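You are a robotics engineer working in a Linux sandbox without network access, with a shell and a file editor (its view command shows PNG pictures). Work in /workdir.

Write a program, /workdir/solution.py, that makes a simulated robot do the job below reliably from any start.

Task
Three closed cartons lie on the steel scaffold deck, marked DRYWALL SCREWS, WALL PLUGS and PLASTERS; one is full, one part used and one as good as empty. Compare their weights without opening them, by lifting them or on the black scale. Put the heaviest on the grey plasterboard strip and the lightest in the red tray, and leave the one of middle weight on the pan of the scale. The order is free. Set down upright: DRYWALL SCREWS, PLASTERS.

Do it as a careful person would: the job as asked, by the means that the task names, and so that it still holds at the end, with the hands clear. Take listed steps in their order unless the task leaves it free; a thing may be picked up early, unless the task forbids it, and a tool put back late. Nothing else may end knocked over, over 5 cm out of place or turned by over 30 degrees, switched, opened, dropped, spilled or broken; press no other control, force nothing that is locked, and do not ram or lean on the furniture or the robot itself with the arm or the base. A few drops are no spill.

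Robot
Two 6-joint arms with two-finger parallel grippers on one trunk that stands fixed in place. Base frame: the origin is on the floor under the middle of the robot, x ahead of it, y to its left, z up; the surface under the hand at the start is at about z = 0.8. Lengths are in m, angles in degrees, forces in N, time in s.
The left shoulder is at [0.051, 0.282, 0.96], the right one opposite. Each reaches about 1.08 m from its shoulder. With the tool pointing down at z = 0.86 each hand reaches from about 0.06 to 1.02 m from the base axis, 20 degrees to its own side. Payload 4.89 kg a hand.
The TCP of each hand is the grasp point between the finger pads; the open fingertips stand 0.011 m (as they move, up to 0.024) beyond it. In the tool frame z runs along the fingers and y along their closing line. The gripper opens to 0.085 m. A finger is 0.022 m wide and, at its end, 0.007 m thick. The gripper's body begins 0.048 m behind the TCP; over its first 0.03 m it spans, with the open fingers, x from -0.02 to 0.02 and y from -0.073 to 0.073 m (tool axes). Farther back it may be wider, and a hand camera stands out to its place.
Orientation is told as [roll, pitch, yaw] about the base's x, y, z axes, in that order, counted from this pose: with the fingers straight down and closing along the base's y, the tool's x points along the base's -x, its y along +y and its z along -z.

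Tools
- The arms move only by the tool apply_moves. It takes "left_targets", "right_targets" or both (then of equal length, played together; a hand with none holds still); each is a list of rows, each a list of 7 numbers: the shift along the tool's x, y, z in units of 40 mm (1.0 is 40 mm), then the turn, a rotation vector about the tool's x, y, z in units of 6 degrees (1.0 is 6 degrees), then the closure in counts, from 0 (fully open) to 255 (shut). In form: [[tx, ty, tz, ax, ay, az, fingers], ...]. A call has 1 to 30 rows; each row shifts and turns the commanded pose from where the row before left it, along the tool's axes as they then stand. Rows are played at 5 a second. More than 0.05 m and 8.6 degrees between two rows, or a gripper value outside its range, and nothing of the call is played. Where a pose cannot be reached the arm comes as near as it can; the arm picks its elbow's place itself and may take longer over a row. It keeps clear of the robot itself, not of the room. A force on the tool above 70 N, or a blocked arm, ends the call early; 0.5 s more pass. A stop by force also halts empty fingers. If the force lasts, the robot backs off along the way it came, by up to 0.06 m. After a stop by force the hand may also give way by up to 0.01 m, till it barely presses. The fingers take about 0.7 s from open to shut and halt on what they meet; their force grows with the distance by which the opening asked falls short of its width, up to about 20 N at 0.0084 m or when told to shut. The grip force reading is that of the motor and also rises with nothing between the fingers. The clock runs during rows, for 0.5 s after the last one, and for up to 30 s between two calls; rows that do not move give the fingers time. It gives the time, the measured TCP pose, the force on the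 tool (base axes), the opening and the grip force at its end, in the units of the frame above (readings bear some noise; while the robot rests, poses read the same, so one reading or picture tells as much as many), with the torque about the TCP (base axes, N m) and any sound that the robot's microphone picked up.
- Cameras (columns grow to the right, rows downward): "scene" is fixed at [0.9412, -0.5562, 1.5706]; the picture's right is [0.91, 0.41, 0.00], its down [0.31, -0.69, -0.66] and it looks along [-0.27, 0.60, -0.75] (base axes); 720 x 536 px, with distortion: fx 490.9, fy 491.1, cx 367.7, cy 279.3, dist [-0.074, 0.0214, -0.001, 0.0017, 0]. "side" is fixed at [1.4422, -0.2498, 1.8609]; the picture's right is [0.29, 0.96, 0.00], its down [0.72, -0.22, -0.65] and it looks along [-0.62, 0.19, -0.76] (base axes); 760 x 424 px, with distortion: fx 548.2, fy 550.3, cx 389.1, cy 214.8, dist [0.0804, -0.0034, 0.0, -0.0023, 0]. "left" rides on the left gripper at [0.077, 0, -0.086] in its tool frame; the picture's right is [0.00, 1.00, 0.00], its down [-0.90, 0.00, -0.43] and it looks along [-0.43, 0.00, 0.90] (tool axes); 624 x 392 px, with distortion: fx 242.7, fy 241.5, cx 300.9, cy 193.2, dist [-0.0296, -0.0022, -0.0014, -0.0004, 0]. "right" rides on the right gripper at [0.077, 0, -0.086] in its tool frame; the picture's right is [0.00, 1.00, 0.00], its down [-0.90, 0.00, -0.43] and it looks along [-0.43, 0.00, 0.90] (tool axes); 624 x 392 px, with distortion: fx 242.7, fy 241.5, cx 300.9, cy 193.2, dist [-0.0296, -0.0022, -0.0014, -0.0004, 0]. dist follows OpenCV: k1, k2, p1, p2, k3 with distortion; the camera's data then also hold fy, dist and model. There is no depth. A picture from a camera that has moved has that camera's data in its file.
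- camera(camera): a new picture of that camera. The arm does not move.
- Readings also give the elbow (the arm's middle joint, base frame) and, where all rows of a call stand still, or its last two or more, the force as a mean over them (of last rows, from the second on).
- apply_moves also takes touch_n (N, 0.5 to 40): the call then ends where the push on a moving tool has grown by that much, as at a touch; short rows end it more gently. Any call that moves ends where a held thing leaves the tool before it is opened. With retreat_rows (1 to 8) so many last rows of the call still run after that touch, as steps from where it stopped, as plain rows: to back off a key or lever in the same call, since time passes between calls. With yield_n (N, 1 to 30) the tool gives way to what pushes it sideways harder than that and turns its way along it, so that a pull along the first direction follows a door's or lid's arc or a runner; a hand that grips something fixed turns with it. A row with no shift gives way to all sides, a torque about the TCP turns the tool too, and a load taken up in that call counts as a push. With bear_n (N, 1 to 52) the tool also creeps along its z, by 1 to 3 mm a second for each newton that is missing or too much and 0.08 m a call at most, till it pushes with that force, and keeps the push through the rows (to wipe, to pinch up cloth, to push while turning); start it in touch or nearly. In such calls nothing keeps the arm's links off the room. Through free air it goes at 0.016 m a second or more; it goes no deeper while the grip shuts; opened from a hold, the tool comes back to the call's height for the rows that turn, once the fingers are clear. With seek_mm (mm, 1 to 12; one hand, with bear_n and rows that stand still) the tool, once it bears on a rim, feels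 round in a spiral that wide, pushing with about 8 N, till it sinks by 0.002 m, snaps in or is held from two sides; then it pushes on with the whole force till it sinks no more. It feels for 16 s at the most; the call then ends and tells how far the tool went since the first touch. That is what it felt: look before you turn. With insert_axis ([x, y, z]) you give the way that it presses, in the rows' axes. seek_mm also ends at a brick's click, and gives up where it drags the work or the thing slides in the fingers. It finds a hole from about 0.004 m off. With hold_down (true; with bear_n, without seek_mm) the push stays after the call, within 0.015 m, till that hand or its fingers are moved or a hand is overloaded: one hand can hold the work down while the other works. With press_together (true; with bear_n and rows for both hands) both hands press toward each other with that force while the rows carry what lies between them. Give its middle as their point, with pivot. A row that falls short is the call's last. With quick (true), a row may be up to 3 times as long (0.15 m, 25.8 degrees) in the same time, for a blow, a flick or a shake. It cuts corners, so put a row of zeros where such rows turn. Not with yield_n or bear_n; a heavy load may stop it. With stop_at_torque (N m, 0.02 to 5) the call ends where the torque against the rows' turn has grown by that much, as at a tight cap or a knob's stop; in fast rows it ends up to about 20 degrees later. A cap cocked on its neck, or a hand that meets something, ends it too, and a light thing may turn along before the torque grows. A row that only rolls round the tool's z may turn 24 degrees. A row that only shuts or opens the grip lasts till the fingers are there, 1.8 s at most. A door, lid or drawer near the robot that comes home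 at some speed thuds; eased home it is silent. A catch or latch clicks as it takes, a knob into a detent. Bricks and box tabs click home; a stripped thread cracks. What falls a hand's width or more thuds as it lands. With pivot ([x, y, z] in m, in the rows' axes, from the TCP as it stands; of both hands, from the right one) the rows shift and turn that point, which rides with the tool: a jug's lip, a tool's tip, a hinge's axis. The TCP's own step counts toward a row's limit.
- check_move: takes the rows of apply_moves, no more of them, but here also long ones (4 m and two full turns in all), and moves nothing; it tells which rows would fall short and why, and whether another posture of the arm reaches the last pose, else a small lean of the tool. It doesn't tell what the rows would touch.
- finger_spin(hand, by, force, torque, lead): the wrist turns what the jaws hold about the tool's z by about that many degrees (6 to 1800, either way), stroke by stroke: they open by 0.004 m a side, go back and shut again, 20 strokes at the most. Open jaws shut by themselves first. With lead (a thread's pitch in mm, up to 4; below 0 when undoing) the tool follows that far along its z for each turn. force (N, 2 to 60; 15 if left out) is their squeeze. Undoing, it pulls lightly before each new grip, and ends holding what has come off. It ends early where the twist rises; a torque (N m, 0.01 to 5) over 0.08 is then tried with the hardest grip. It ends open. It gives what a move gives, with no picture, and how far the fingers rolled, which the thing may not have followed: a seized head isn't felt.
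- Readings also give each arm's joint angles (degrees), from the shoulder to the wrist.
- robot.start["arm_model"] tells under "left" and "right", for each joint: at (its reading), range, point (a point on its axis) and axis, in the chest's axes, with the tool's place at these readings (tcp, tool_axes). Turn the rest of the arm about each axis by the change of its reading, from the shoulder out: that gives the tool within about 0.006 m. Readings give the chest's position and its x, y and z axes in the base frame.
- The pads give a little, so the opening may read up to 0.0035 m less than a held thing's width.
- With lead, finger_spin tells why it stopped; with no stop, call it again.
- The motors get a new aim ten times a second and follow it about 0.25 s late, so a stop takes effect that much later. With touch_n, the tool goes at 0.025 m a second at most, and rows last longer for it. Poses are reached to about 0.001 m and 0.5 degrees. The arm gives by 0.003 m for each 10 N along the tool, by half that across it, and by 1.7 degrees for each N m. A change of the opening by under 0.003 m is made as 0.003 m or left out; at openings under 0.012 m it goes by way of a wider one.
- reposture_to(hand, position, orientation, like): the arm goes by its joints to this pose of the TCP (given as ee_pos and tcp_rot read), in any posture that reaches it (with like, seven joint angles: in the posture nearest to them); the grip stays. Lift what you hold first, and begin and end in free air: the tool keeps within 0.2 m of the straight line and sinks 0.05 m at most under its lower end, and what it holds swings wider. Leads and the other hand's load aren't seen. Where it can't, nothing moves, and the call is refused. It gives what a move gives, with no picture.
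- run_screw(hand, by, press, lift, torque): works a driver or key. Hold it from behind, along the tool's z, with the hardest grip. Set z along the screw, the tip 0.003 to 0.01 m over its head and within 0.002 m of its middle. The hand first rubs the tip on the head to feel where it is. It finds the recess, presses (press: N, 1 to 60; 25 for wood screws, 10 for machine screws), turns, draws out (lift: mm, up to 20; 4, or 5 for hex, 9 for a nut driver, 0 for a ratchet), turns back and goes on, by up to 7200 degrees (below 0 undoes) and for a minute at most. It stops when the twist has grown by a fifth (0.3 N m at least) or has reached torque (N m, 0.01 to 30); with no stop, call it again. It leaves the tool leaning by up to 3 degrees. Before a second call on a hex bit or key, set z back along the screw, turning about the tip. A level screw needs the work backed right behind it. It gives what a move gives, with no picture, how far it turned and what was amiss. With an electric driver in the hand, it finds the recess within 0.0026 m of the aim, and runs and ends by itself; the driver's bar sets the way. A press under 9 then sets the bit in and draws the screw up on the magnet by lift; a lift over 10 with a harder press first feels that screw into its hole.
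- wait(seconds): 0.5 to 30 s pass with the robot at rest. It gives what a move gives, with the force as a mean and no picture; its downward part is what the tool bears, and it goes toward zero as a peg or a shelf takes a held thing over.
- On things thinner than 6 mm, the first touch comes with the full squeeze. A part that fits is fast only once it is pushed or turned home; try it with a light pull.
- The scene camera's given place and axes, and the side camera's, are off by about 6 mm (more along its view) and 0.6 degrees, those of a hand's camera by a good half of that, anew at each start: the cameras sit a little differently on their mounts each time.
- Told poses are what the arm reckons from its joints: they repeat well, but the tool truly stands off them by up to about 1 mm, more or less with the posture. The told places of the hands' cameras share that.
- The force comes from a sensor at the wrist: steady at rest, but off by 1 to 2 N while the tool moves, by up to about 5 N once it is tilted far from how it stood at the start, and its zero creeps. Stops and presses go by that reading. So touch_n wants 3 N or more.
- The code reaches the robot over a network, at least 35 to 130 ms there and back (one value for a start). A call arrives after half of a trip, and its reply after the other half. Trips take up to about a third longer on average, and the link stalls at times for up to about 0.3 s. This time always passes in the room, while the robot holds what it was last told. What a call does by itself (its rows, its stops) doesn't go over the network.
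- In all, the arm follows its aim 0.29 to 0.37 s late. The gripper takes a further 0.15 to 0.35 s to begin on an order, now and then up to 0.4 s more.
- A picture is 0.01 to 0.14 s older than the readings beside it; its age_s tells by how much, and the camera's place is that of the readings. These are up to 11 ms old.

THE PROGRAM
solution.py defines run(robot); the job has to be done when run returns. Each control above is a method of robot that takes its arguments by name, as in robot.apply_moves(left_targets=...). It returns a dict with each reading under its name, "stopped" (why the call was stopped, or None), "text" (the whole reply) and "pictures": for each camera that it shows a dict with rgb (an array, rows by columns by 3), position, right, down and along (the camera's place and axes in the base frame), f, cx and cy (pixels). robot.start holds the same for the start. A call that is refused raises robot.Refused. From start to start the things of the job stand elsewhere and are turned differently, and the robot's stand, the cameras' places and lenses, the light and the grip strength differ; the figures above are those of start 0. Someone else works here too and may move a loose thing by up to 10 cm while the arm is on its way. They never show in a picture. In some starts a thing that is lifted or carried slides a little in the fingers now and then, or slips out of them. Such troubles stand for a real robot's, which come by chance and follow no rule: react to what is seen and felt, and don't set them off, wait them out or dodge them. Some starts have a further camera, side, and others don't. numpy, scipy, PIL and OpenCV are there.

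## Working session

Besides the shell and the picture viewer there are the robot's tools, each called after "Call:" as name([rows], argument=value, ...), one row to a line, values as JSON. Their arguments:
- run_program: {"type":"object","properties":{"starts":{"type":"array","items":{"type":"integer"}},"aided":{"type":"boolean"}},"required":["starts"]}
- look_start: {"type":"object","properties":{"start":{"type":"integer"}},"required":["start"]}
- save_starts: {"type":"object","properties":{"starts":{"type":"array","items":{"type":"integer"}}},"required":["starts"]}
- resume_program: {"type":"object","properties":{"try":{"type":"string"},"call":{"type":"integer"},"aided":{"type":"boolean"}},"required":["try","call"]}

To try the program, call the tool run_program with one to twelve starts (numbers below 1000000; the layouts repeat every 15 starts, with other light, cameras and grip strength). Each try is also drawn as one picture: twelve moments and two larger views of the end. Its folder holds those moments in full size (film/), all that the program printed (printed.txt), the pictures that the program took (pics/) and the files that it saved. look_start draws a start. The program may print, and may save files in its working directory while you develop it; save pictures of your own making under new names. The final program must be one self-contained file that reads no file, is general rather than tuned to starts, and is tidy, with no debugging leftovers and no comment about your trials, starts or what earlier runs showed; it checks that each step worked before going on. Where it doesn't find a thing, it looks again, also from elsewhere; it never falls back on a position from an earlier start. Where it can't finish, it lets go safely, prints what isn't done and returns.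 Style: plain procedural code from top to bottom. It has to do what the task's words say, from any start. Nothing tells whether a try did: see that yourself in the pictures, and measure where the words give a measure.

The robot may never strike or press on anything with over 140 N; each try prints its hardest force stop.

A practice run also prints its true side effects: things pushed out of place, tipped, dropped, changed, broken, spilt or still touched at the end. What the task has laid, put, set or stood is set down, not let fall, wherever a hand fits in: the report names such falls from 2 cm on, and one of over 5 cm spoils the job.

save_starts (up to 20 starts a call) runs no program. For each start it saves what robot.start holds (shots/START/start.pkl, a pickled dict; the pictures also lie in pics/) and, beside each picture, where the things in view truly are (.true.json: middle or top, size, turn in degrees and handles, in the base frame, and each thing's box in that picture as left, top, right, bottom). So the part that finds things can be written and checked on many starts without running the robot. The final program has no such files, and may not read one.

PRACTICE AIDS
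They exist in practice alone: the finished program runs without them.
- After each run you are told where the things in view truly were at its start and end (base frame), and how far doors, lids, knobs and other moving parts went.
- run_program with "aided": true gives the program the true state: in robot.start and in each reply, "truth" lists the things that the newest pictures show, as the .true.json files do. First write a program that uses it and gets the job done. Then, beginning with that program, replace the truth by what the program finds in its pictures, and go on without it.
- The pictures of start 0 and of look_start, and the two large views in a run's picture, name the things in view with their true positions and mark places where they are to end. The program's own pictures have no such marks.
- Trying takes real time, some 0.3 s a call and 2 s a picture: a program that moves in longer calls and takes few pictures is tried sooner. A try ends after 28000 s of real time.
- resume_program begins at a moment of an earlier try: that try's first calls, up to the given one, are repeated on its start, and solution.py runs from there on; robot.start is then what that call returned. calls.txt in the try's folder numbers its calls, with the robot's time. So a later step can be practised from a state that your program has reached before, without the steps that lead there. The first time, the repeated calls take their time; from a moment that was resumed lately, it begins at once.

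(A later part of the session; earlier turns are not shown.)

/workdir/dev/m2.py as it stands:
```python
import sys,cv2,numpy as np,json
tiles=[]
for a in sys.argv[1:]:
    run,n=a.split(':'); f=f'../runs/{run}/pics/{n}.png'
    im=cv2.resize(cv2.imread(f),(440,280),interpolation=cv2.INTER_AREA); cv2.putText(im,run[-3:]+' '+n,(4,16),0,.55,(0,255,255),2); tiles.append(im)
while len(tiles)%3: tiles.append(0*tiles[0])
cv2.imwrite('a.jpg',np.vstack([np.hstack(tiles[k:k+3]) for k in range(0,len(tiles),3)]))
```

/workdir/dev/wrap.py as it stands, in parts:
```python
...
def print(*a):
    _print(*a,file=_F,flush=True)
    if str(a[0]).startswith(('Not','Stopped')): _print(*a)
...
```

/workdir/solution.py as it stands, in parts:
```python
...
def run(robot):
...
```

Call:
run_program(starts=[162,163,164,165,166,167,168,169,170,171,172,173])

```text
start 162: the program ran to its end; ended at 311 s after 162 calls; force stops 0; side effects: none; picture: runs/024_start162/film.png
truly, at the start (base frame, m): drywall screw box middle [0.603, -0.026, 0.84], turned 33.0 degrees; plasterboard strip middle [0.873, -0.072, 0.81], turned -122.0 degrees; plaster box middle [0.825, 0.139, 0.83], turned 97.0 degrees; reject tray middle [0.827, -0.348, 0.825], turned 179.0 degrees; wall plug box middle [0.574, -0.202, 0.83], turned 89.0 degrees; bench scale pan top [0.67, 0.238, 0.818], turned 0.0 degrees; grinder wheel middle [0.685, -0.398, 0.851], turned to -0.0 degrees (shut 0.0, open 360.0); angle grinder switch middle [0.594, -0.498, 0.877], turned to -0.0 degrees (shut 0.0, open 60.0); bench scale middle [0.67, 0.22, 0.809], turned 0.0 degrees; angle grinder middle [0.596, -0.517, 0.836], turned 67.0 degrees; bench scale tare button middle [0.725, 0.134, 0.819],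 slid to -0.0 (shut 0.0, open 0.002); cordless screwdriver chuck middle [0.796, 0.378, 0.824], turned to -0.0 degrees (shut 0.0, open 360.0); battery pack middle [0.536, -0.623, 0.845], turned 67.0 degrees; grinding disc middle [0.772, -0.527, 0.803], turned 30.0 degrees; screwdriver direction switch middle [0.868, 0.331, 0.855], turned to -0.0 degrees (shut 0.0, open 60.0); steel square middle [0.86, -0.164, 0.802], turned -22.0 degrees
truly, at the end (base frame, m): drywall screw box middle [0.874, -0.071, 0.856], turned 61.0 degrees; plasterboard strip middle [0.873, -0.072, 0.81], turned -122.0 degrees; plaster box middle [0.825, -0.347, 0.834], turned 89.0 degrees; reject tray middle [0.827, -0.348, 0.825], turned 179.0 degrees; wall plug box middle [0.673, 0.238, 0.848], turned 90.0 degrees; bench scale middle [0.67, 0.22, 0.809], turned 0.0 degrees; grinder wheel middle [0.685, -0.398, 0.851], turned to -0.0 degrees (shut 0.0, open 360.0); bench scale tare button middle [0.725, 0.134, 0.819], slid to -0.0 (shut 0.0, open 0.002); angle grinder switch middle [0.594, -0.498, 0.877], turned to -0.0 degrees (shut 0.0, open 60.0); angle grinder middle [0.596, -0.517, 0.836], turned 67.0 degrees; cordless screwdriver chuck middle [0.796, 0.378, 0.824], turned to -0.0 degrees (shut 0.0, open 360.0); screwdriver direction switch middle [0.868, 0.331, 0.855], turned to -0.0 degrees (shut 0.0, open 60.0)
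truly, parts that move: grinder wheel turns from 0 (shut) to 360 (open) degrees: -0 at the start, -0 to -0 on the way, -0 at the end; angle grinder switch turns from 0 (shut) to 60 (open) degrees: -0 at the start, -0 to -0 on the way, -0 at the end; bench scale tare button slides from 0 (shut) to 2 (open) mm: -0 at the start, -0 to -0 on the way, -0 at the end; cordless screwdriver chuck turns from 0 (shut) to 360 (open) degrees: -0 at the start, -0 to -0 on the way, -0 at the end; screwdriver direction switch turns from 0 (shut) to 60 (open) degrees: -0 at the start, -0 to -0 on the way, -0 at the end; cordless screwdriver run button slides from 0 (shut) to 4 (open) mm: -0 at the start, -0 to -0 on the way, -0 at the end; pack A catch turns from 0 (shut) to 28 (open) degrees: -0 at the start, -0 to -0 on the way, -0 at the end
Done: DRYWALL SCREWS (11.1 N) to the plasterboard strip
Done: WALL PLUGS (5.3 N) to the scale
Done: PLASTERS (0.8 N) to the red tray

start 163: the program ran to its end; ended at 317 s after 167 calls; force stops 0; side effects: none; picture: runs/024_start163/film.png
truly, at the start (base frame, m): drywall screw box middle [0.615, -0.007, 0.84], turned -140.0 degrees; plasterboard strip middle [0.873, -0.022, 0.81], turned -122.0 degrees; plaster box middle [0.65, 0.1, 0.83], turned 0.0 degrees; reject tray middle [0.88, -0.29, 0.825], turned 0.0 degrees; wall plug box middle [0.63, -0.183, 0.83], turned 117.0 degrees; bench scale pan top [0.67, 0.288, 0.818], turned 0.0 degrees; bench scale middle [0.67, 0.27, 0.809], turned 0.0 degrees; angle grinder switch middle [0.594, -0.448, 0.877], turned to -0.0 degrees (shut 0.0, open 60.0); bench scale tare button middle [0.725, 0.184, 0.819], slid to -0.0 (shut 0.0, open 0.002); grinder wheel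 middle [0.685, -0.348, 0.851], turned to -0.0 degrees (shut 0.0, open 360.0); angle grinder middle [0.596, -0.467, 0.836], turned 67.0 degrees; cordless screwdriver chuck middle [0.796, 0.428, 0.824], turned to -0.0 degrees (shut 0.0, open 360.0); screwdriver direction switch middle [0.868, 0.381, 0.855], turned to -0.0 degrees (shut 0.0, open 60.0); battery pack middle [0.536, -0.573, 0.845], turned 67.0 degrees; cordless screwdriver run button middle [0.875, 0.407, 0.824], slid to -0.0 (shut 0.0, open 0.004); cordless screwdriver middle [0.894, 0.393, 0.824], turned 144.0 degrees
truly, at the end (base frame, m): drywall screw box middle [0.875, -0.018, 0.856], turned -120.0 degrees; plasterboard strip middle [0.873, -0.022, 0.81], turned -122.0 degrees; plaster box middle [0.883, -0.288, 0.834], turned 0.0 degrees; reject tray middle [0.88, -0.29, 0.825], turned 0.0 degrees; wall plug box middle [0.668, 0.292, 0.848], turned 90.0 degrees; bench scale pan top [0.67, 0.288, 0.818], turned 0.0 degrees; grinder wheel middle [0.685, -0.348, 0.851], turned to -0.0 degrees (shut 0.0, open 360.0); angle grinder switch middle [0.594, -0.448, 0.877], turned to -0.0 degrees (shut 0.0, open 60.0); bench scale middle [0.67, 0.27, 0.809], turned 0.0 degrees; bench scale tare button middle [0.725, 0.184, 0.819], slid to -0.0 (shut 0.0, open 0.002); angle grinder middle [0.596, -0.467, 0.836], turned 67.0 degrees
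truly, parts that move: angle grinder switch turns from 0 (shut) to 60 (open) degrees: -0 at the start, -0 to -0 on the way, -0 at the end; bench scale tare button slides from 0 (shut) to 2 (open) mm: -0 at the start, -0 to -0 on the way, -0 at the end; grinder wheel turns from 0 (shut) to 360 (open) degrees: -0 at the start, -0 to -0 on the way, -0 at the end; cordless screwdriver chuck turns from 0 (shut) to 360 (open) degrees: -0 at the start, -0 to -0 on the way, -0 at the end; screwdriver direction switch turns from 0 (shut) to 60 (open) degrees: -0 at the start, -0 to -0 on the way, -0 at the end; cordless screwdriver run button slides from 0 (shut) to 4 (open) mm: -0 at the start, -0 to -0 on the way, -0 at the end; pack A catch turns from 0 (shut) to 28 (open) degrees: -0 at the start, -0 to -0 on the way, -0 at the end
Done: DRYWALL SCREWS (10.5 N) to the plasterboard strip
Done: WALL PLUGS (5.0 N) to the scale
Done: PLASTERS (0.5 N) to the red tray

start 164: the program ran to its end; ended at 425 s after 222 calls; force stops 0; side effects: none; picture: runs/024_start164/film.png
truly, at the start (base frame, m): drywall screw box middle [0.591, 0.01, 0.84], turned -176.0 degrees; plasterboard strip middle [0.873, -0.022, 0.81], turned -122.0 degrees; plaster box middle [0.722, 0.033, 0.83], turned 71.0 degrees; reject tray middle [0.88, -0.29, 0.825], turned 0.0 degrees; wall plug box middle [0.677, -0.155, 0.83], turned -29.0 degrees; bench scale pan top [0.67, 0.288, 0.818], turned 0.0 degrees; grinder wheel middle [0.685, -0.348, 0.851], turned to -0.0 degrees (shut 0.0, open 360.0); angle grinder switch middle [0.594, -0.448, 0.877], turned to -0.0 degrees (shut 0.0, open 60.0); angle grinder middle [0.596, -0.467, 0.836], turned 67.0 degrees;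 bench scale middle [0.67, 0.27, 0.809], turned 0.0 degrees; bench scale tare button middle [0.725, 0.184, 0.819], slid to -0.0 (shut 0.0, open 0.002); steel square middle [0.86, -0.114, 0.802], turned -22.0 degrees; battery pack middle [0.536, -0.573, 0.845], turned 67.0 degrees
truly, at the end (base frame, m): drywall screw box middle [0.872, -0.022, 0.856], turned -120.0 degrees; plasterboard strip middle [0.873, -0.022, 0.81], turned -122.0 degrees; plaster box middle [0.883, -0.292, 0.834], turned 91.0 degrees; reject tray middle [0.88, -0.29, 0.825], turned 0.0 degrees; wall plug box middle [0.67, 0.289, 0.848], turned 1.0 degrees; bench scale pan top [0.67, 0.288, 0.818], turned 0.0 degrees; grinder wheel middle [0.685, -0.348, 0.851], turned to -0.0 degrees (shut 0.0, open 360.0); angle grinder switch middle [0.594, -0.448, 0.877], turned to -0.0 degrees (shut 0.0, open 60.0); bench scale middle [0.67, 0.27, 0.809], turned 0.0 degrees; bench scale tare button middle [0.725, 0.184, 0.819], slid to -0.0 (shut 0.0, open 0.002); angle grinder middle [0.596, -0.467, 0.836], turned 67.0 degrees
truly, parts that move: grinder wheel turns from 0 (shut) to 360 (open) degrees: -0 at the start, -0 to -0 on the way, -0 at the end; angle grinder switch turns from 0 (shut) to 60 (open) degrees: -0 at the start, -0 to -0 on the way, -0 at the end; bench scale tare button slides from 0 (shut) to 2 (open) mm: -0 at the start, -0 to -0 on the way, -0 at the end; screwdriver direction switch turns from 0 (shut) to 60 (open) degrees: -0 at the start, -0 to -0 on the way, -0 at the end; cordless screwdriver chuck turns from 0 (shut) to 360 (open) degrees: -0 at the start, -0 to -0 on the way, -0 at the end; cordless screwdriver run button slides from 0 (shut) to 4 (open) mm: -0 at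 the start, -0 to -0 on the way, -0 at the end; pack A catch turns from 0 (shut) to 28 (open) degrees: -0 at the start, -0 to -0 on the way, -0 at the end
Done: DRYWALL SCREWS (11.0 N) to the plasterboard strip
Done: WALL PLUGS (4.4 N) to the scale
Done: PLASTERS (0.5 N) to the red tray

start 165: the program ran to its end; ended at 377 s after 188 calls; force stops 0; side effects: none; picture: runs/024_start165/film.png
truly, at the start (base frame, m): drywall screw box middle [0.676, -0.043, 0.84], turned -178.0 degrees; plasterboard strip middle [0.873, -0.022, 0.81], turned -122.0 degrees; plaster box middle [0.571, 0.085, 0.83], turned 172.0 degrees; reject tray middle [0.88, -0.29, 0.825], turned 0.0 degrees; wall plug box middle [0.686, -0.217, 0.83], turned -90.0 degrees; bench scale pan top [0.67, 0.288, 0.818], turned 0.0 degrees; grinder wheel middle [0.685, -0.348, 0.851], turned to -0.0 degrees (shut 0.0, open 360.0); angle grinder switch middle [0.594, -0.448, 0.877], turned to -0.0 degrees (shut 0.0, open 60.0); angle grinder middle [0.596, -0.467, 0.836], turned 67.0 degrees; bench scale middle [0.67, 0.27, 0.809], turned 0.0 degrees; bench scale tare button middle [0.725, 0.184, 0.819], slid to -0.0 (shut 0.0, open 0.002); battery pack middle [0.536, -0.573, 0.845], turned 67.0 degrees; grinding disc middle [0.772, -0.477, 0.803], turned 30.0 degrees; steel square middle [0.86, -0.114, 0.802], turned -22.0 degrees
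truly, at the end (base frame, m): drywall screw box middle [0.875, -0.02, 0.856], turned -121.0 degrees; plasterboard strip middle [0.873, -0.022, 0.81], turned -122.0 degrees; plaster box middle [0.882, -0.289, 0.834], turned -179.0 degrees; reject tray middle [0.88, -0.29, 0.825], turned 0.0 degrees; wall plug box middle [0.67, 0.286, 0.848], turned -90.0 degrees; grinder wheel middle [0.685, -0.348, 0.851], turned to -0.0 degrees (shut 0.0, open 360.0); angle grinder switch middle [0.594, -0.448, 0.877], turned to -0.0 degrees (shut 0.0, open 60.0); bench scale middle [0.67, 0.27, 0.809], turned 0.0 degrees; bench scale tare button middle [0.725, 0.184, 0.819], slid to -0.0 (shut 0.0, open 0.002); angle grinder middle [0.596, -0.467, 0.836], turned 67.0 degrees
truly, parts that move: grinder wheel turns from 0 (shut) to 360 (open) degrees: -0 at the start, -0 to -0 on the way, -0 at the end; angle grinder switch turns from 0 (shut) to 60 (open) degrees: -0 at the start, -0 to -0 on the way, -0 at the end; bench scale tare button slides from 0 (shut) to 2 (open) mm: -0 at the start, -0 to -0 on the way, -0 at the end; screwdriver direction switch turns from 0 (shut) to 60 (open) degrees: -0 at the start, -0 to -0 on the way, -0 at the end; cordless screwdriver chuck turns from 0 (shut) to 360 (open) degrees: -0 at the start, -0 to -0 on the way, -0 at the end; cordless screwdriver run button slides from 0 (shut) to 4 (open) mm: -0 at the start, -0 to -0 on the way, -0 at the end; pack A catch turns from 0 (shut) to 28 (open) degrees: -0 at the start, -0 to -0 on the way, -0 at the end
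Done: DRYWALL SCREWS (11.1 N) to the plasterboard strip
Done: WALL PLUGS (5.3 N) to the scale
Done: PLASTERS (0.9 N) to the red tray

start 166: the program ran to its end; ended at 289 s after 161 calls; force stops 0; side effects: none; picture: runs/024_start166/film.png
truly, at the start (base frame, m): drywall screw box middle [0.64, 0.02, 0.84], turned 0.0 degrees; plasterboard strip middle [0.873, 0.028, 0.81], turned -122.0 degrees; plaster box middle [0.58, 0.119, 0.83], turned 35.0 degrees; reject tray middle [0.88, -0.24, 0.825], turned 0.0 degrees; wall plug box middle [0.696, -0.095, 0.83], turned -3.0 degrees; bench scale pan top [0.67, 0.338, 0.818], turned 0.0 degrees; grinder wheel middle [0.685, -0.298, 0.851], turned to -0.0 degrees (shut 0.0, open 360.0); angle grinder switch middle [0.594, -0.398, 0.877], turned to -0.0 degrees (shut 0.0, open 60.0); angle grinder middle [0.596, -0.417, 0.836], turned 67.0 degrees; bench scale tare button middle [0.725, 0.234, 0.819], slid to -0.0 (shut 0.0, open 0.002); bench scale middle [0.67, 0.32, 0.809], turned 0.0 degrees; grinding disc middle [0.772, -0.427, 0.803], turned 30.0 degrees; steel square middle [0.86, -0.064, 0.802], turned -22.0 degrees; battery pack middle [0.536, -0.523, 0.845], turned 67.0 degrees
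truly, at the end (base frame, m): drywall screw box middle [0.873, 0.029, 0.856], turned 59.0 degrees; plasterboard strip middle [0.873, 0.028, 0.81], turned -123.0 degrees; plaster box middle [0.881, -0.242, 0.834], turned 0.0 degrees; reject tray middle [0.88, -0.24, 0.825], turned 0.0 degrees; wall plug box middle [0.669, 0.338, 0.848], turned 0.0 degrees; bench scale pan top [0.67, 0.338, 0.818], turned 0.0 degrees; angle grinder switch middle [0.594, -0.398, 0.877], turned to -0.0 degrees (shut 0.0, open 60.0); grinder wheel middle [0.685, -0.298, 0.851], turned to -0.0 degrees (shut 0.0, open 360.0); angle grinder middle [0.596, -0.417, 0.836], turned 67.0 degrees; bench scale middle [0.67, 0.32, 0.809], turned 0.0 degrees; bench scale tare button middle [0.725, 0.234, 0.819], slid to -0.0 (shut 0.0, open 0.002); battery pack middle [0.536, -0.523, 0.845], turned 67.0 degrees
truly, parts that move: grinder wheel turns from 0 (shut) to 360 (open) degrees: -0 at the start, -0 to -0 on the way, -0 at the end; angle grinder switch turns from 0 (shut) to 60 (open) degrees: -0 at the start, -0 to -0 on the way, -0 at the end; bench scale tare button slides from 0 (shut) to 2 (open) mm: -0 at the start, -0 to -0 on the way, -0 at the end; screwdriver direction switch turns from 0 (shut) to 60 (open) degrees: -0 at the start, -0 to -0 on the way, -0 at the end; cordless screwdriver run button slides from 0 (shut) to 4 (open) mm: -0 at the start, -0 to -0 on the way, -0 at the end; cordless screwdriver chuck turns from 0 (shut) to 360 (open) degrees: -0 at the start, -0 to -0 on the way, -0 at the end; pack A catch turns from 0 (shut) to 28 (open) degrees: -0 at the start, -0 to -0 on the way, -0 at the end
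Done: DRYWALL SCREWS (10.7 N) to the plasterboard strip
Done: WALL PLUGS (5.4 N) to the scale
Done: PLASTERS (0.6 N) to the red tray

start 167: the program ran to its end; ended at 287 s after 157 calls; force stops 0; side effects: none; picture: runs/024_start167/film.png
truly, at the start (base frame, m): drywall screw box middle [0.489, 0.012, 0.84], turned 129.0 degrees; plasterboard strip middle [0.773, 0.028, 0.81], turned -122.0 degrees; plaster box middle [0.469, 0.148, 0.83], turned 15.0 degrees; reject tray middle [0.78, -0.24, 0.825], turned 0.0 degrees; wall plug box middle [0.585, -0.137, 0.83], turned -91.0 degrees; bench scale pan top [0.57, 0.338, 0.818], turned 0.0 degrees; grinder wheel middle [0.585, -0.298, 0.851], turned to -0.0 degrees (shut 0.0, open 360.0); screwdriver direction switch middle [0.768, 0.431, 0.855], turned to -0.0 degrees (shut 0.0, open 60.0); bench scale middle [0.57, 0.32, 0.809], turned 0.0 degrees; cordless screwdriver chuck middle [0.696, 0.478, 0.824], turned to -0.0 degrees (shut 0.0, open 360.0); angle grinder switch middle [0.494, -0.398, 0.877], turned to -0.0 degrees (shut 0.0, open 60.0); bench scale tare button middle [0.625, 0.234, 0.819], slid to -0.0 (shut 0.0, open 0.002); cordless screwdriver run button middle [0.775, 0.457, 0.824], slid to -0.0 (shut 0.0, open 0.004); angle grinder middle [0.496, -0.417, 0.836], turned 67.0 degrees; cordless screwdriver middle [0.794, 0.443, 0.824], turned 144.0 degrees; grinding disc middle [0.672, -0.427, 0.803], turned 30.0 degrees
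truly, at the end (base frame, m): drywall screw box middle [0.771, 0.028, 0.856], turned -121.0 degrees; plasterboard strip middle [0.773, 0.028, 0.81], turned -122.0 degrees; plaster box middle [0.781, -0.241, 0.834], turned 1.0 degrees; reject tray middle [0.78, -0.24, 0.825], turned 0.0 degrees; wall plug box middle [0.572, 0.339, 0.848], turned -90.0 degrees; bench scale pan top [0.57, 0.338, 0.818], turned 0.0 degrees; grinder wheel middle [0.585, -0.298, 0.851], turned to -0.0 degrees (shut 0.0, open 360.0); angle grinder switch middle [0.494, -0.398, 0.877], turned to -0.0 degrees (shut 0.0, open 60.0); bench scale tare button middle [0.625, 0.234, 0.819], slid to -0.0 (shut 0.0, open 0.002); bench scale middle [0.57, 0.32, 0.809], turned 0.0 degrees; angle grinder middle [0.496, -0.417, 0.836], turned 67.0 degrees; screwdriver direction switch middle [0.768, 0.431, 0.855], turned to -0.0 degrees (shut 0.0, open 60.0); grinding disc middle [0.672, -0.427, 0.803], turned 30.0 degrees; cordless screwdriver chuck middle [0.696, 0.478, 0.824], turned to -0.0 degrees (shut 0.0, open 360.0); steel square middle [0.76, -0.064, 0.802], turned -22.0 degrees; battery pack middle [0.436, -0.523, 0.845], turned 67.0 degrees
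truly, parts that move: grinder wheel turns from 0 (shut) to 360 (open) degrees: -0 at the start, -0 to -0 on the way, -0 at the end; screwdriver direction switch turns from 0 (shut) to 60 (open) degrees: -0 at the start, -0 to -0 on the way, -0 at the end; cordless screwdriver chuck turns from 0 (shut) to 360 (open) degrees: -0 at the start, -0 to -0 on the way, -0 at the end; angle grinder switch turns from 0 (shut) to 60 (open) degrees: -0 at the start, -0 to -0 on the way, -0 at the end; bench scale tare button slides from 0 (shut) to 2 (open) mm: -0 at the start, -0 to -0 on the way, -0 at the end; cordless screwdriver run button slides from 0 (shut) to 4 (open) mm: -0 at the start, -0 to -0 on the way, -0 at the end; pack A catch turns from 0 (shut) to 28 (open) degrees: -0 at the start, -0 to -0 on the way, -0 at the end
Done: DRYWALL SCREWS (10.8 N) to the plasterboard strip
Done: WALL PLUGS (5.1 N) to the scale
Done: PLASTERS (0.3 N) to the red tray

start 168: the program ran to its end; ended at 330 s after 183 calls; force stops 0; side effects: none; picture: runs/024_start168/film.png
truly, at the start (base frame, m): drywall screw box middle [0.613, 0.02, 0.84], turned -145.0 degrees; plasterboard strip middle [0.823, 0.028, 0.81], turned -122.0 degrees; plaster box middle [0.661, 0.145, 0.83], turned 160.0 degrees; reject tray middle [0.83, -0.24, 0.825], turned 0.0 degrees; wall plug box middle [0.52, -0.106, 0.83], turned 1.0 degrees; bench scale pan top [0.62, 0.338, 0.818], turned 0.0 degrees; grinder wheel middle [0.635, -0.298, 0.851], turned to -0.0 degrees (shut 0.0, open 360.0); angle grinder switch middle [0.544, -0.398, 0.877], turned to -0.0 degrees (shut 0.0, open 60.0); angle grinder middle [0.546, -0.417, 0.836], turned 67.0 degrees; bench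 scale middle [0.62, 0.32, 0.809], turned 0.0 degrees; bench scale tare button middle [0.675, 0.234, 0.819], slid to -0.0 (shut 0.0, open 0.002); screwdriver direction switch middle [0.818, 0.431, 0.855], turned to -0.0 degrees (shut 0.0, open 60.0); cordless screwdriver chuck middle [0.746, 0.478, 0.824], turned to -0.0 degrees (shut 0.0, open 360.0); grinding disc middle [0.722, -0.427, 0.803], turned 30.0 degrees; battery pack middle [0.486, -0.523, 0.845], turned 67.0 degrees; steel square middle [0.81, -0.064, 0.802], turned -22.0 degrees
truly, at the end (base frame, m): drywall screw box middle [0.823, 0.027, 0.856], turned -120.0 degrees; plasterboard strip middle [0.823, 0.028, 0.81], turned -122.0 degrees; plaster box middle [0.831, -0.243, 0.834], turned -179.0 degrees; reject tray middle [0.83, -0.24, 0.825], turned 0.0 degrees; wall plug box middle [0.621, 0.337, 0.848], turned 1.0 degrees; bench scale pan top [0.62, 0.338, 0.818], turned 0.0 degrees; grinder wheel middle [0.635, -0.298, 0.851], turned to -0.0 degrees (shut 0.0, open 360.0); angle grinder switch middle [0.544, -0.398, 0.877], turned to -0.0 degrees (shut 0.0, open 60.0); bench scale tare button middle [0.675, 0.234, 0.819], slid to -0.0 (shut 0.0, open 0.002); angle grinder middle [0.546, -0.417, 0.836], turned 67.0 degrees; bench scale middle [0.62, 0.32, 0.809], turned 0.0 degrees; grinding disc middle [0.722, -0.427, 0.803], turned 30.0 degrees; battery pack middle [0.486, -0.523, 0.845], turned 67.0 degrees; screwdriver direction switch middle [0.818, 0.431, 0.855], turned to -0.0 degrees (shut 0.0, open 60.0)
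truly, parts that move: grinder wheel turns from 0 (shut) to 360 (open) degrees: -0 at the start, -0 to -0 on the way, -0 at the end; angle grinder switch turns from 0 (shut) to 60 (open) degrees: -0 at the start, -0 to -0 on the way, -0 at the end; bench scale tare button slides from 0 (shut) to 2 (open) mm: -0 at the start, -0 to -0 on the way, -0 at the end; screwdriver direction switch turns from 0 (shut) to 60 (open) degrees: -0 at the start, -0 to -0 on the way, -0 at the end; cordless screwdriver chuck turns from 0 (shut) to 360 (open) degrees: -0 at the start, -0 to -0 on the way, -0 at the end; cordless screwdriver run button slides from 0 (shut) to 4 (open) mm: -0 at the start, -0 to -0 on the way, -0 at the end; pack A catch turns from 0 (shut) to 28 (open) degrees: -0 at the start, -0 to -0 on the way, -0 at the end
Done: DRYWALL SCREWS (11.1 N) to the plasterboard strip
Done: WALL PLUGS (4.6 N) to the scale
Done: PLASTERS (0.3 N) to the red tray

start 169: the program ran to its end; ended at 302 s after 161 calls; force stops 0; side effects: none; picture: runs/024_start169/film.png
truly, at the start (base frame, m): drywall screw box middle [0.609, -0.078, 0.84], turned 39.0 degrees; plasterboard strip middle [0.873, -0.072, 0.81], turned -122.0 degrees; plaster box middle [0.844, 0.164, 0.83], turned -149.0 degrees; reject tray middle [0.88, -0.34, 0.825], turned 0.0 degrees; wall plug box middle [0.59, -0.226, 0.83], turned 79.0 degrees; bench scale pan top [0.67, 0.238, 0.818], turned 0.0 degrees; bench scale middle [0.67, 0.22, 0.809], turned 0.0 degrees; bench scale tare button middle [0.725, 0.134, 0.819], slid to -0.0 (shut 0.0, open 0.002); grinder wheel middle [0.685, -0.398, 0.851], turned to -0.0 degrees (shut 0.0, open 360.0); angle grinder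 switch middle [0.594, -0.498, 0.877], turned to -0.0 degrees (shut 0.0, open 60.0); angle grinder middle [0.596, -0.517, 0.836], turned 67.0 degrees; cordless screwdriver chuck middle [0.796, 0.378, 0.824], turned to -0.0 degrees (shut 0.0, open 360.0); screwdriver direction switch middle [0.868, 0.331, 0.855], turned to -0.0 degrees (shut 0.0, open 60.0); battery pack middle [0.536, -0.623, 0.845], turned 67.0 degrees; grinding disc middle [0.772, -0.527, 0.803], turned 30.0 degrees; steel square middle [0.86, -0.164, 0.802], turned -22.0 degrees
truly, at the end (base frame, m): drywall screw box middle [0.877, -0.068, 0.856], turned 60.0 degrees; plasterboard strip middle [0.873, -0.072, 0.81], turned -122.0 degrees; plaster box middle [0.879, -0.341, 0.834], turned -179.0 degrees; reject tray middle [0.88, -0.34, 0.825], turned 0.0 degrees; wall plug box middle [0.673, 0.241, 0.848], turned 91.0 degrees; bench scale middle [0.67, 0.22, 0.809], turned 0.0 degrees; grinder wheel middle [0.685, -0.398, 0.851], turned to -0.0 degrees (shut 0.0, open 360.0); bench scale tare button middle [0.725, 0.134, 0.819], slid to -0.0 (shut 0.0, open 0.002); angle grinder switch middle [0.594, -0.498, 0.877], turned to -0.0 degrees (shut 0.0, open 60.0); angle grinder middle [0.596, -0.517, 0.836], turned 67.0 degrees; cordless screwdriver chuck middle [0.796, 0.378, 0.824], turned to -0.0 degrees (shut 0.0, open 360.0); screwdriver direction switch middle [0.868, 0.331, 0.855], turned to -0.0 degrees (shut 0.0, open 60.0)
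truly, parts that move: bench scale tare button slides from 0 (shut) to 2 (open) mm: -0 at the start, -0 to -0 on the way, -0 at the end; grinder wheel turns from 0 (shut) to 360 (open) degrees: -0 at the start, -0 to -0 on the way, -0 at the end; angle grinder switch turns from 0 (shut) to 60 (open) degrees: -0 at the start, -0 to -0 on the way, -0 at the end; cordless screwdriver chuck turns from 0 (shut) to 360 (open) degrees: -0 at the start, -0 to -0 on the way, -0 at the end; screwdriver direction switch turns from 0 (shut) to 60 (open) degrees: -0 at the start, -0 to -0 on the way, -0 at the end; cordless screwdriver run button slides from 0 (shut) to 4 (open) mm: -0 at the start, -0 to -0 on the way, -0 at the end; pack A catch turns from 0 (shut) to 28 (open) degrees: -0 at the start, -0 to -0 on the way, -0 at the end
Done: DRYWALL SCREWS (11.2 N) to the plasterboard strip
Done: WALL PLUGS (5.3 N) to the scale
Done: PLASTERS (0.1 N) to the red tray

start 170: the program ran to its end; ended at 289 s after 157 calls; force stops 0; side effects: none; picture: runs/024_start170/film.png
truly, at the start (base frame, m): drywall screw box middle [0.558, 0.021, 0.84], turned 58.0 degrees; plasterboard strip middle [0.823, 0.028, 0.81], turned -122.0 degrees; plaster box middle [0.645, 0.146, 0.83], turned -175.0 degrees; reject tray middle [0.83, -0.24, 0.825], turned 0.0 degrees; wall plug box middle [0.562, -0.17, 0.83], turned 163.0 degrees; bench scale pan top [0.62, 0.338, 0.818], turned 0.0 degrees; bench scale tare button middle [0.675, 0.234, 0.819], slid to -0.0 (shut 0.0, open 0.002); bench scale middle [0.62, 0.32, 0.809], turned 0.0 degrees; grinder wheel middle [0.635, -0.298, 0.851], turned to -0.0 degrees (shut 0.0, open 360.0); angle grinder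 switch middle [0.544, -0.398, 0.877], turned to -0.0 degrees (shut 0.0, open 60.0); angle grinder middle [0.546, -0.417, 0.836], turned 67.0 degrees; steel square middle [0.81, -0.064, 0.802], turned -22.0 degrees; screwdriver direction switch middle [0.818, 0.431, 0.855], turned to -0.0 degrees (shut 0.0, open 60.0); cordless screwdriver chuck middle [0.746, 0.478, 0.824], turned to -0.0 degrees (shut 0.0, open 360.0)
truly, at the end (base frame, m): drywall screw box middle [0.825, 0.032, 0.856], turned 60.0 degrees; plasterboard strip middle [0.823, 0.028, 0.81], turned -122.0 degrees; plaster box middle [0.831, -0.24, 0.834], turned -180.0 degrees; reject tray middle [0.83, -0.24, 0.825], turned 0.0 degrees; wall plug box middle [0.622, 0.337, 0.848], turned -180.0 degrees; bench scale pan top [0.62, 0.338, 0.818], turned 0.0 degrees; grinder wheel middle [0.635, -0.298, 0.851], turned to -0.0 degrees (shut 0.0, open 360.0); angle grinder switch middle [0.544, -0.398, 0.877], turned to -0.0 degrees (shut 0.0, open 60.0); bench scale tare button middle [0.675, 0.234, 0.819], slid to -0.0 (shut 0.0, open 0.002); angle grinder middle [0.546, -0.417, 0.836], turned 67.0 degrees; bench scale middle [0.62, 0.32, 0.809], turned 0.0 degrees; grinding disc middle [0.722, -0.427, 0.803], turned 30.0 degrees; battery pack middle [0.486, -0.523, 0.845], turned 67.0 degrees; screwdriver direction switch middle [0.818, 0.431, 0.855], turned to -0.0 degrees (shut 0.0, open 60.0)
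truly, parts that move: bench scale tare button slides from 0 (shut) to 2 (open) mm: -0 at the start, -0 to -0 on the way, -0 at the end; grinder wheel turns from 0 (shut) to 360 (open) degrees: -0 at the start, -0 to -0 on the way, -0 at the end; angle grinder switch turns from 0 (shut) to 60 (open) degrees: -0 at the start, -0 to -0 on the way, -0 at the end; screwdriver direction switch turns from 0 (shut) to 60 (open) degrees: -0 at the start, -0 to -0 on the way, -0 at the end; cordless screwdriver chuck turns from 0 (shut) to 360 (open) degrees: -0 at the start, -0 to -0 on the way, -0 at the end; cordless screwdriver run button slides from 0 (shut) to 4 (open) mm: -0 at the start, -0 to -0 on the way, -0 at the end; pack A catch turns from 0 (shut) to 28 (open) degrees: -0 at the start, -0 to -0 on the way, -0 at the end
Done: DRYWALL SCREWS (9.9 N) to the plasterboard strip
Done: WALL PLUGS (5.3 N) to the scale
Done: PLASTERS (1.1 N) to the red tray

start 171: the program ran to its end; ended at 294 s after 160 calls; force stops 0; side effects: none; picture: runs/024_start171/film.png
truly, at the start (base frame, m): drywall screw box middle [0.68, -0.061, 0.84], turned -2.0 degrees; plasterboard strip middle [0.873, -0.072, 0.81], turned -122.0 degrees; plaster box middle [0.718, 0.036, 0.83], turned -88.0 degrees; reject tray middle [0.88, -0.34, 0.825], turned 0.0 degrees; wall plug box middle [0.583, -0.229, 0.83], turned 19.0 degrees; bench scale pan top [0.67, 0.238, 0.818], turned 0.0 degrees; grinder wheel middle [0.685, -0.398, 0.851], turned to -0.0 degrees (shut 0.0, open 360.0); angle grinder switch middle [0.594, -0.498, 0.877], turned to -0.0 degrees (shut 0.0, open 60.0); angle grinder middle [0.596, -0.517, 0.836], turned 67.0 degrees; bench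 scale middle [0.67, 0.22, 0.809], turned 0.0 degrees; bench scale tare button middle [0.725, 0.134, 0.819], slid to -0.0 (shut 0.0, open 0.002); steel square middle [0.86, -0.164, 0.802], turned -22.0 degrees; grinding disc middle [0.772, -0.527, 0.803], turned 30.0 degrees; cordless screwdriver chuck middle [0.796, 0.378, 0.824], turned to -0.0 degrees (shut 0.0, open 360.0); battery pack middle [0.536, -0.623, 0.845], turned 67.0 degrees
truly, at the end (base frame, m): drywall screw box middle [0.873, -0.069, 0.856], turned 60.0 degrees; plasterboard strip middle [0.873, -0.072, 0.81], turned -122.0 degrees; plaster box middle [0.879, -0.341, 0.834], turned -89.0 degrees; reject tray middle [0.88, -0.34, 0.825], turned 0.0 degrees; wall plug box middle [0.67, 0.241, 0.848], turned 0.0 degrees; bench scale pan top [0.67, 0.238, 0.818], turned 0.0 degrees; bench scale middle [0.67, 0.22, 0.809], turned 0.0 degrees; grinder wheel middle [0.685, -0.398, 0.851], turned to -0.0 degrees (shut 0.0, open 360.0); bench scale tare button middle [0.725, 0.134, 0.819], slid to -0.0 (shut 0.0, open 0.002); angle grinder switch middle [0.594, -0.498, 0.877], turned to -0.0 degrees (shut 0.0, open 60.0); angle grinder middle [0.596, -0.517, 0.836], turned 67.0 degrees; cordless screwdriver chuck middle [0.796, 0.378, 0.824], turned to -0.0 degrees (shut 0.0, open 360.0); screwdriver direction switch middle [0.868, 0.331, 0.855], turned to -0.0 degrees (shut 0.0, open 60.0)
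truly, parts that move: grinder wheel turns from 0 (shut) to 360 (open) degrees: -0 at the start, -0 to -0 on the way, -0 at the end; angle grinder switch turns from 0 (shut) to 60 (open) degrees: -0 at the start, -0 to -0 on the way, -0 at the end; bench scale tare button slides from 0 (shut) to 2 (open) mm: -0 at the start, -0 to -0 on the way, -0 at the end; cordless screwdriver chuck turns from 0 (shut) to 360 (open) degrees: -0 at the start, -0 to -0 on the way, -0 at the end; screwdriver direction switch turns from 0 (shut) to 60 (open) degrees: -0 at the start, -0 to -0 on the way, -0 at the end; cordless screwdriver run button slides from 0 (shut) to 4 (open) mm: -0 at the start, -0 to -0 on the way, -0 at the end
Done: DRYWALL SCREWS (10.3 N) to the plasterboard strip
Done: WALL PLUGS (5.2 N) to the scale
Done: PLASTERS (0.0 N) to the red tray

start 172: the program ran to its end; ended at 368 s after 186 calls; force stops 0; side effects: none; picture: runs/024_start172/film.png
truly, at the start (base frame, m): drywall screw box middle [0.678, 0.023, 0.84], turned -40.0 degrees; plasterboard strip middle [0.873, 0.028, 0.81], turned -122.0 degrees; plaster box middle [0.681, 0.145, 0.83], turned -17.0 degrees; reject tray middle [0.88, -0.24, 0.825], turned 0.0 degrees; wall plug box middle [0.618, -0.123, 0.83], turned -1.0 degrees; bench scale pan top [0.67, 0.338, 0.818], turned 0.0 degrees; grinder wheel middle [0.685, -0.298, 0.851], turned to -0.0 degrees (shut 0.0, open 360.0); angle grinder switch middle [0.594, -0.398, 0.877], turned to -0.0 degrees (shut 0.0, open 60.0); angle grinder middle [0.596, -0.417, 0.836], turned 67.0 degrees; bench scale middle [0.67, 0.32, 0.809], turned 0.0 degrees; grinding disc middle [0.772, -0.427, 0.803], turned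 30.0 degrees; bench scale tare button middle [0.725, 0.234, 0.819], slid to -0.0 (shut 0.0, open 0.002); steel square middle [0.86, -0.064, 0.802], turned -22.0 degrees; battery pack middle [0.536, -0.523, 0.845], turned 67.0 degrees; pack A catch middle [0.516, -0.572, 0.844], turned to -0.0 degrees (shut 0.0, open 28.0)
truly, at the end (base frame, m): drywall screw box middle [0.874, 0.033, 0.856], turned 59.0 degrees; plasterboard strip middle [0.873, 0.028, 0.81], turned -122.0 degrees; plaster box middle [0.882, -0.239, 0.834], turned 1.0 degrees; reject tray middle [0.88, -0.24, 0.825], turned 0.0 degrees; wall plug box middle [0.673, 0.342, 0.848], turned -1.0 degrees; bench scale pan top [0.67, 0.338, 0.818], turned 0.0 degrees; angle grinder switch middle [0.594, -0.398, 0.877], turned to -0.0 degrees (shut 0.0, open 60.0); grinder wheel middle [0.685, -0.298, 0.851], turned to -0.0 degrees (shut 0.0, open 360.0); angle grinder middle [0.596, -0.417, 0.836], turned 67.0 degrees; bench scale middle [0.67, 0.32, 0.809], turned 0.0 degrees; bench scale tare button middle [0.725, 0.234, 0.819], slid to -0.0 (shut 0.0, open 0.002); battery pack middle [0.536, -0.523, 0.845], turned 67.0 degrees
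truly, parts that move: grinder wheel turns from 0 (shut) to 360 (open) degrees: -0 at the start, -0 to -0 on the way, -0 at the end; angle grinder switch turns from 0 (shut) to 60 (open) degrees: -0 at the start, -0 to -0 on the way, -0 at the end; bench scale tare button slides from 0 (shut) to 2 (open) mm: -0 at the start, -0 to -0 on the way, -0 at the end; pack A catch turns from 0 (shut) to 28 (open) degrees: -0 at the start, -0 to -0 on the way, -0 at the end; screwdriver direction switch turns from 0 (shut) to 60 (open) degrees: -0 at the start, -0 to -0 on the way, -0 at the end; cordless screwdriver run button slides from 0 (shut) to 4 (open) mm: -0 at the start, -0 to -0 on the way, -0 at the end; cordless screwdriver chuck turns from 0 (shut) to 360 (open) degrees: -0 at the start, -0 to -0 on the way, -0 at the end
Done: DRYWALL SCREWS (11.2 N) to the plasterboard strip
Done: WALL PLUGS (5.2 N) to the scale
Done: PLASTERS (0.0 N) to the red tray

start 173: the program ran to its end; ended at 375 s after 195 calls; force stops 0; side effects: none; picture: runs/024_start173/film.png
truly, at the start (base frame, m): drywall screw box middle [0.514, 0.026, 0.84], turned 124.0 degrees; plasterboard strip middle [0.773, 0.028, 0.81], turned -122.0 degrees; plaster box middle [0.515, 0.151, 0.83], turned 9.0 degrees; reject tray middle [0.78, -0.24, 0.825], turned 0.0 degrees; wall plug box middle [0.492, -0.156, 0.83], turned -175.0 degrees; bench scale pan top [0.57, 0.338, 0.818], turned 0.0 degrees; grinder wheel middle [0.585, -0.298, 0.851], turned to -0.0 degrees (shut 0.0, open 360.0); angle grinder switch middle [0.494, -0.398, 0.877], turned to -0.0 degrees (shut 0.0, open 60.0); bench scale tare button middle [0.625, 0.234, 0.819], slid to -0.0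 (shut 0.0, open 0.002); bench scale middle [0.57, 0.32, 0.809], turned 0.0 degrees; angle grinder middle [0.496, -0.417, 0.836], turned 67.0 degrees; grinding disc middle [0.672, -0.427, 0.803], turned 30.0 degrees; battery pack middle [0.436, -0.523, 0.845], turned 67.0 degrees; screwdriver direction switch middle [0.768, 0.431, 0.855], turned to -0.0 degrees (shut 0.0, open 60.0); cordless screwdriver chuck middle [0.696, 0.478, 0.824], turned to -0.0 degrees (shut 0.0, open 360.0); steel square middle [0.76, -0.064, 0.802], turned -22.0 degrees
truly, at the end (base frame, m): drywall screw box middle [0.772, 0.029, 0.856], turned -120.0 degrees; plasterboard strip middle [0.773, 0.028, 0.81], turned -122.0 degrees; plaster box middle [0.78, -0.239, 0.834], turned 0.0 degrees; reject tray middle [0.78, -0.24, 0.825], turned 0.0 degrees; wall plug box middle [0.571, 0.34, 0.848], turned 180.0 degrees; bench scale pan top [0.57, 0.338, 0.818], turned 0.0 degrees; grinder wheel middle [0.585, -0.298, 0.851], turned to -0.0 degrees (shut 0.0, open 360.0); angle grinder switch middle [0.494, -0.398, 0.877], turned to -0.0 degrees (shut 0.0, open 60.0); bench scale tare button middle [0.625, 0.234, 0.819], slid to -0.0 (shut 0.0, open 0.002); bench scale middle [0.57, 0.32, 0.809], turned 0.0 degrees; angle grinder middle [0.496, -0.417, 0.836], turned 67.0 degrees; screwdriver direction switch middle [0.768, 0.431, 0.855], turned to -0.0 degrees (shut 0.0, open 60.0); grinding disc middle [0.672, -0.427, 0.803], turned 30.0 degrees; cordless screwdriver chuck middle [0.696, 0.478, 0.824], turned to -0.0 degrees (shut 0.0, open 360.0); steel square middle [0.76, -0.064, 0.802], turned -22.0 degrees; battery pack middle [0.436, -0.523, 0.845], turned 67.0 degrees
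truly, parts that move: grinder wheel turns from 0 (shut) to 360 (open) degrees: -0 at the start, -0 to -0 on the way, -0 at the end; angle grinder switch turns from 0 (shut) to 60 (open) degrees: -0 at the start, -0 to -0 on the way, -0 at the end; bench scale tare button slides from 0 (shut) to 2 (open) mm: -0 at the start, -0 to -0 on the way, -0 at the end; screwdriver direction switch turns from 0 (shut) to 60 (open) degrees: -0 at the start, -0 to -0 on the way, -0 at the end; cordless screwdriver chuck turns from 0 (shut) to 360 (open) degrees: -0 at the start, -0 to -0 on the way, -0 at the end; cordless screwdriver run button slides from 0 (shut) to 4 (open) mm: -0 at the start, -0 to -0 on the way, -0 at the end; pack A catch turns from 0 (shut) to 28 (open) degrees: -0 at the start, -0 to -0 on the way, -0 at the end
Done: DRYWALL SCREWS (10.7 N) to the plasterboard strip
Done: WALL PLUGS (5.2 N) to the scale
Done: PLASTERS (0.8 N) to the red tray
```

```bash
cd /workdir/dev; cmp main_v10.py ../solution.py && echo final in place; python3 - <<'E'
import glob,os,subprocess
args=[]
for r in (164,165,168,172,173):
    d=f'../runs/024_start{r}'
    ns=sorted((os.path.basename(f)[:-4] for f in glob.glob(d+'/pics/*.png')),key=lambda n:int(n.split('_')[0]))
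    ns=[n for n in ns if not n.startswith('000')]
    seq=''.join({'left':'l','right':'r','scene':'S','side':'D'}[n.split('_')[1]] for n in ns)
    surveys=[ns[i] for i in range(4,len(ns)) if seq[i]=='S' and seq[i-4:i] in('rlrl','lrlr')]
    print(r,seq,surveys)
    sel=surveys[:-1] if len(surveys)>2 else surveys
    sel=(sel+[surveys[-1]]*3)[:3]
    args+=[f'024_start{r}:{n}' for n in sel]
subprocess.run(['python3','m2.py',*args])
E
```

```text
final in place
164 rlrlSDrrrrrrrrrrrrrrrrrSDrrrrrlrlSDrrSDrrllSDlllrlrSD ['010_scene', '189_scene', '258_scene']
165 rlrlSDrrrrrrrrrrrrlrlSDrrSDrrllSDllrrSDrrrlrlSD ['011_scene', '120_scene', '220_scene']
168 rlrlSDrrrrrrrrrrrrrSDrrlllllSDllrrSDrrrlrlSD ['010_scene', '212_scene']
172 rlrlSDrrrrrrrrrrrSDrrrrSDrrlllrlrSDllSDlllrlrSD ['011_scene', '180_scene', '219_scene']
173 rlrlSDrrrrrrrrrrrrrSDrrlllrlrSDllSDllrrSDrrrlrlSD ['010_scene', '156_scene', '229_scene']
```

View /workdir/dev/a.jpg

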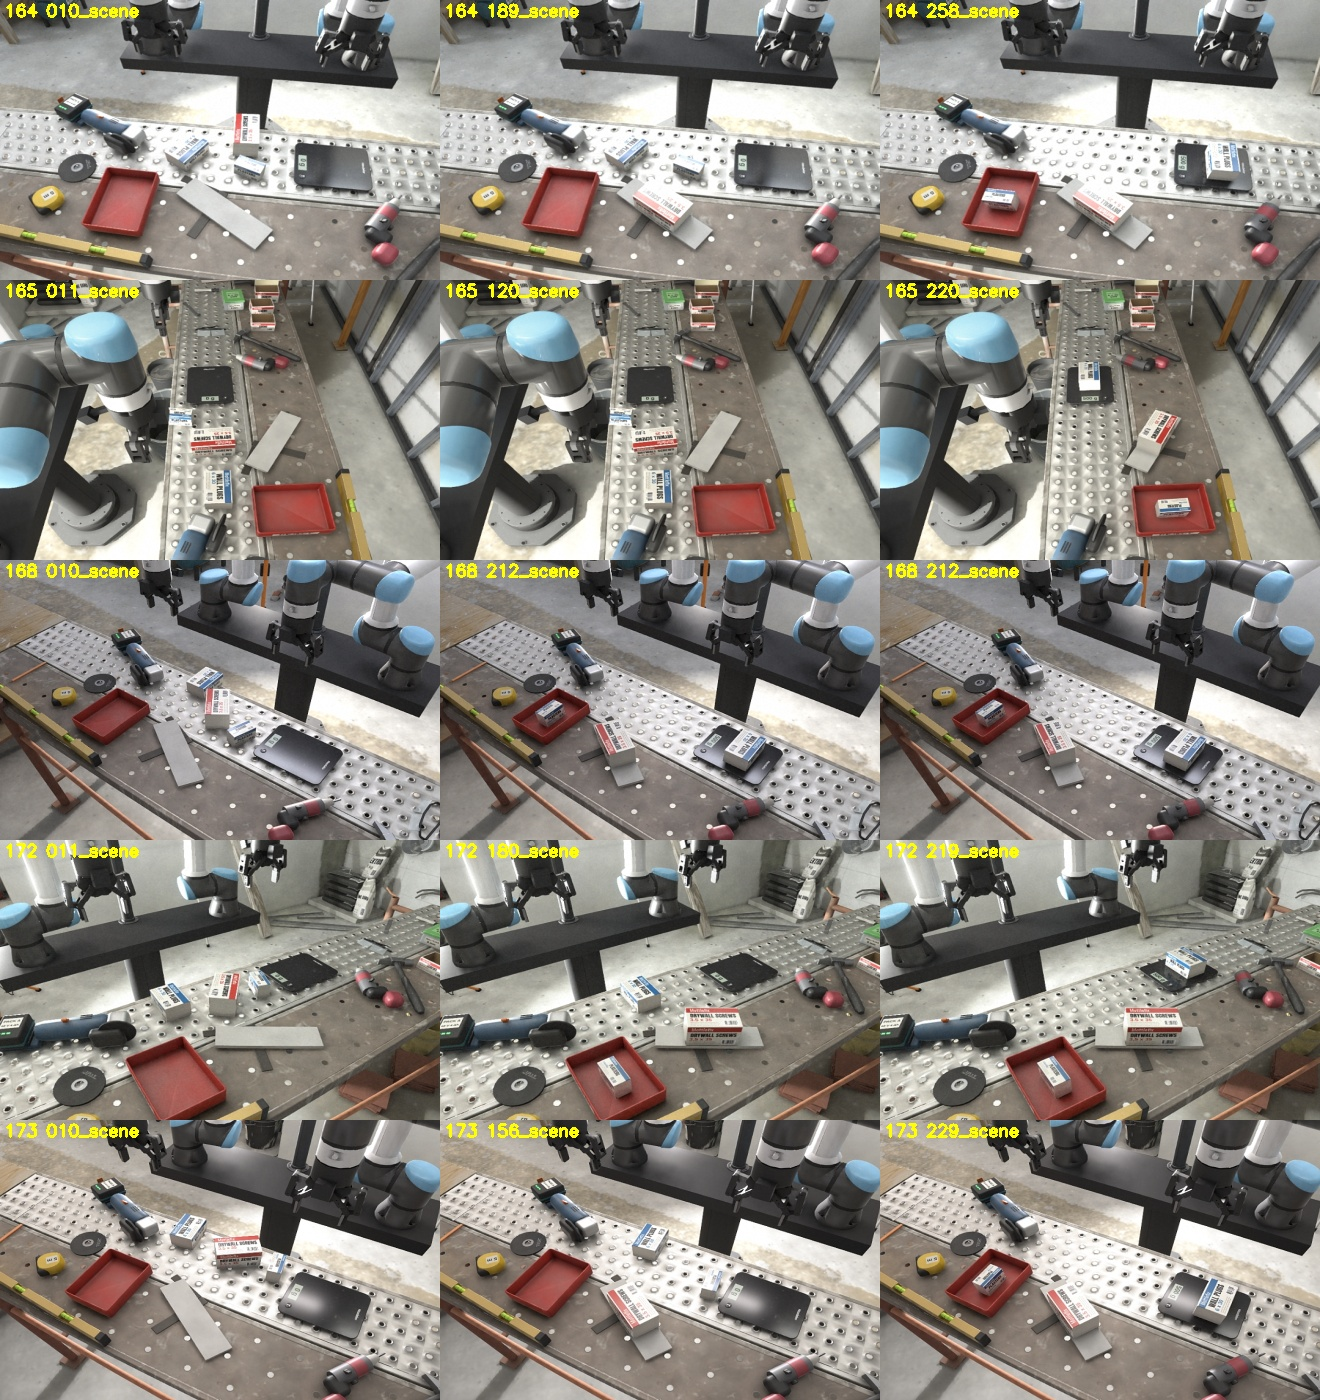

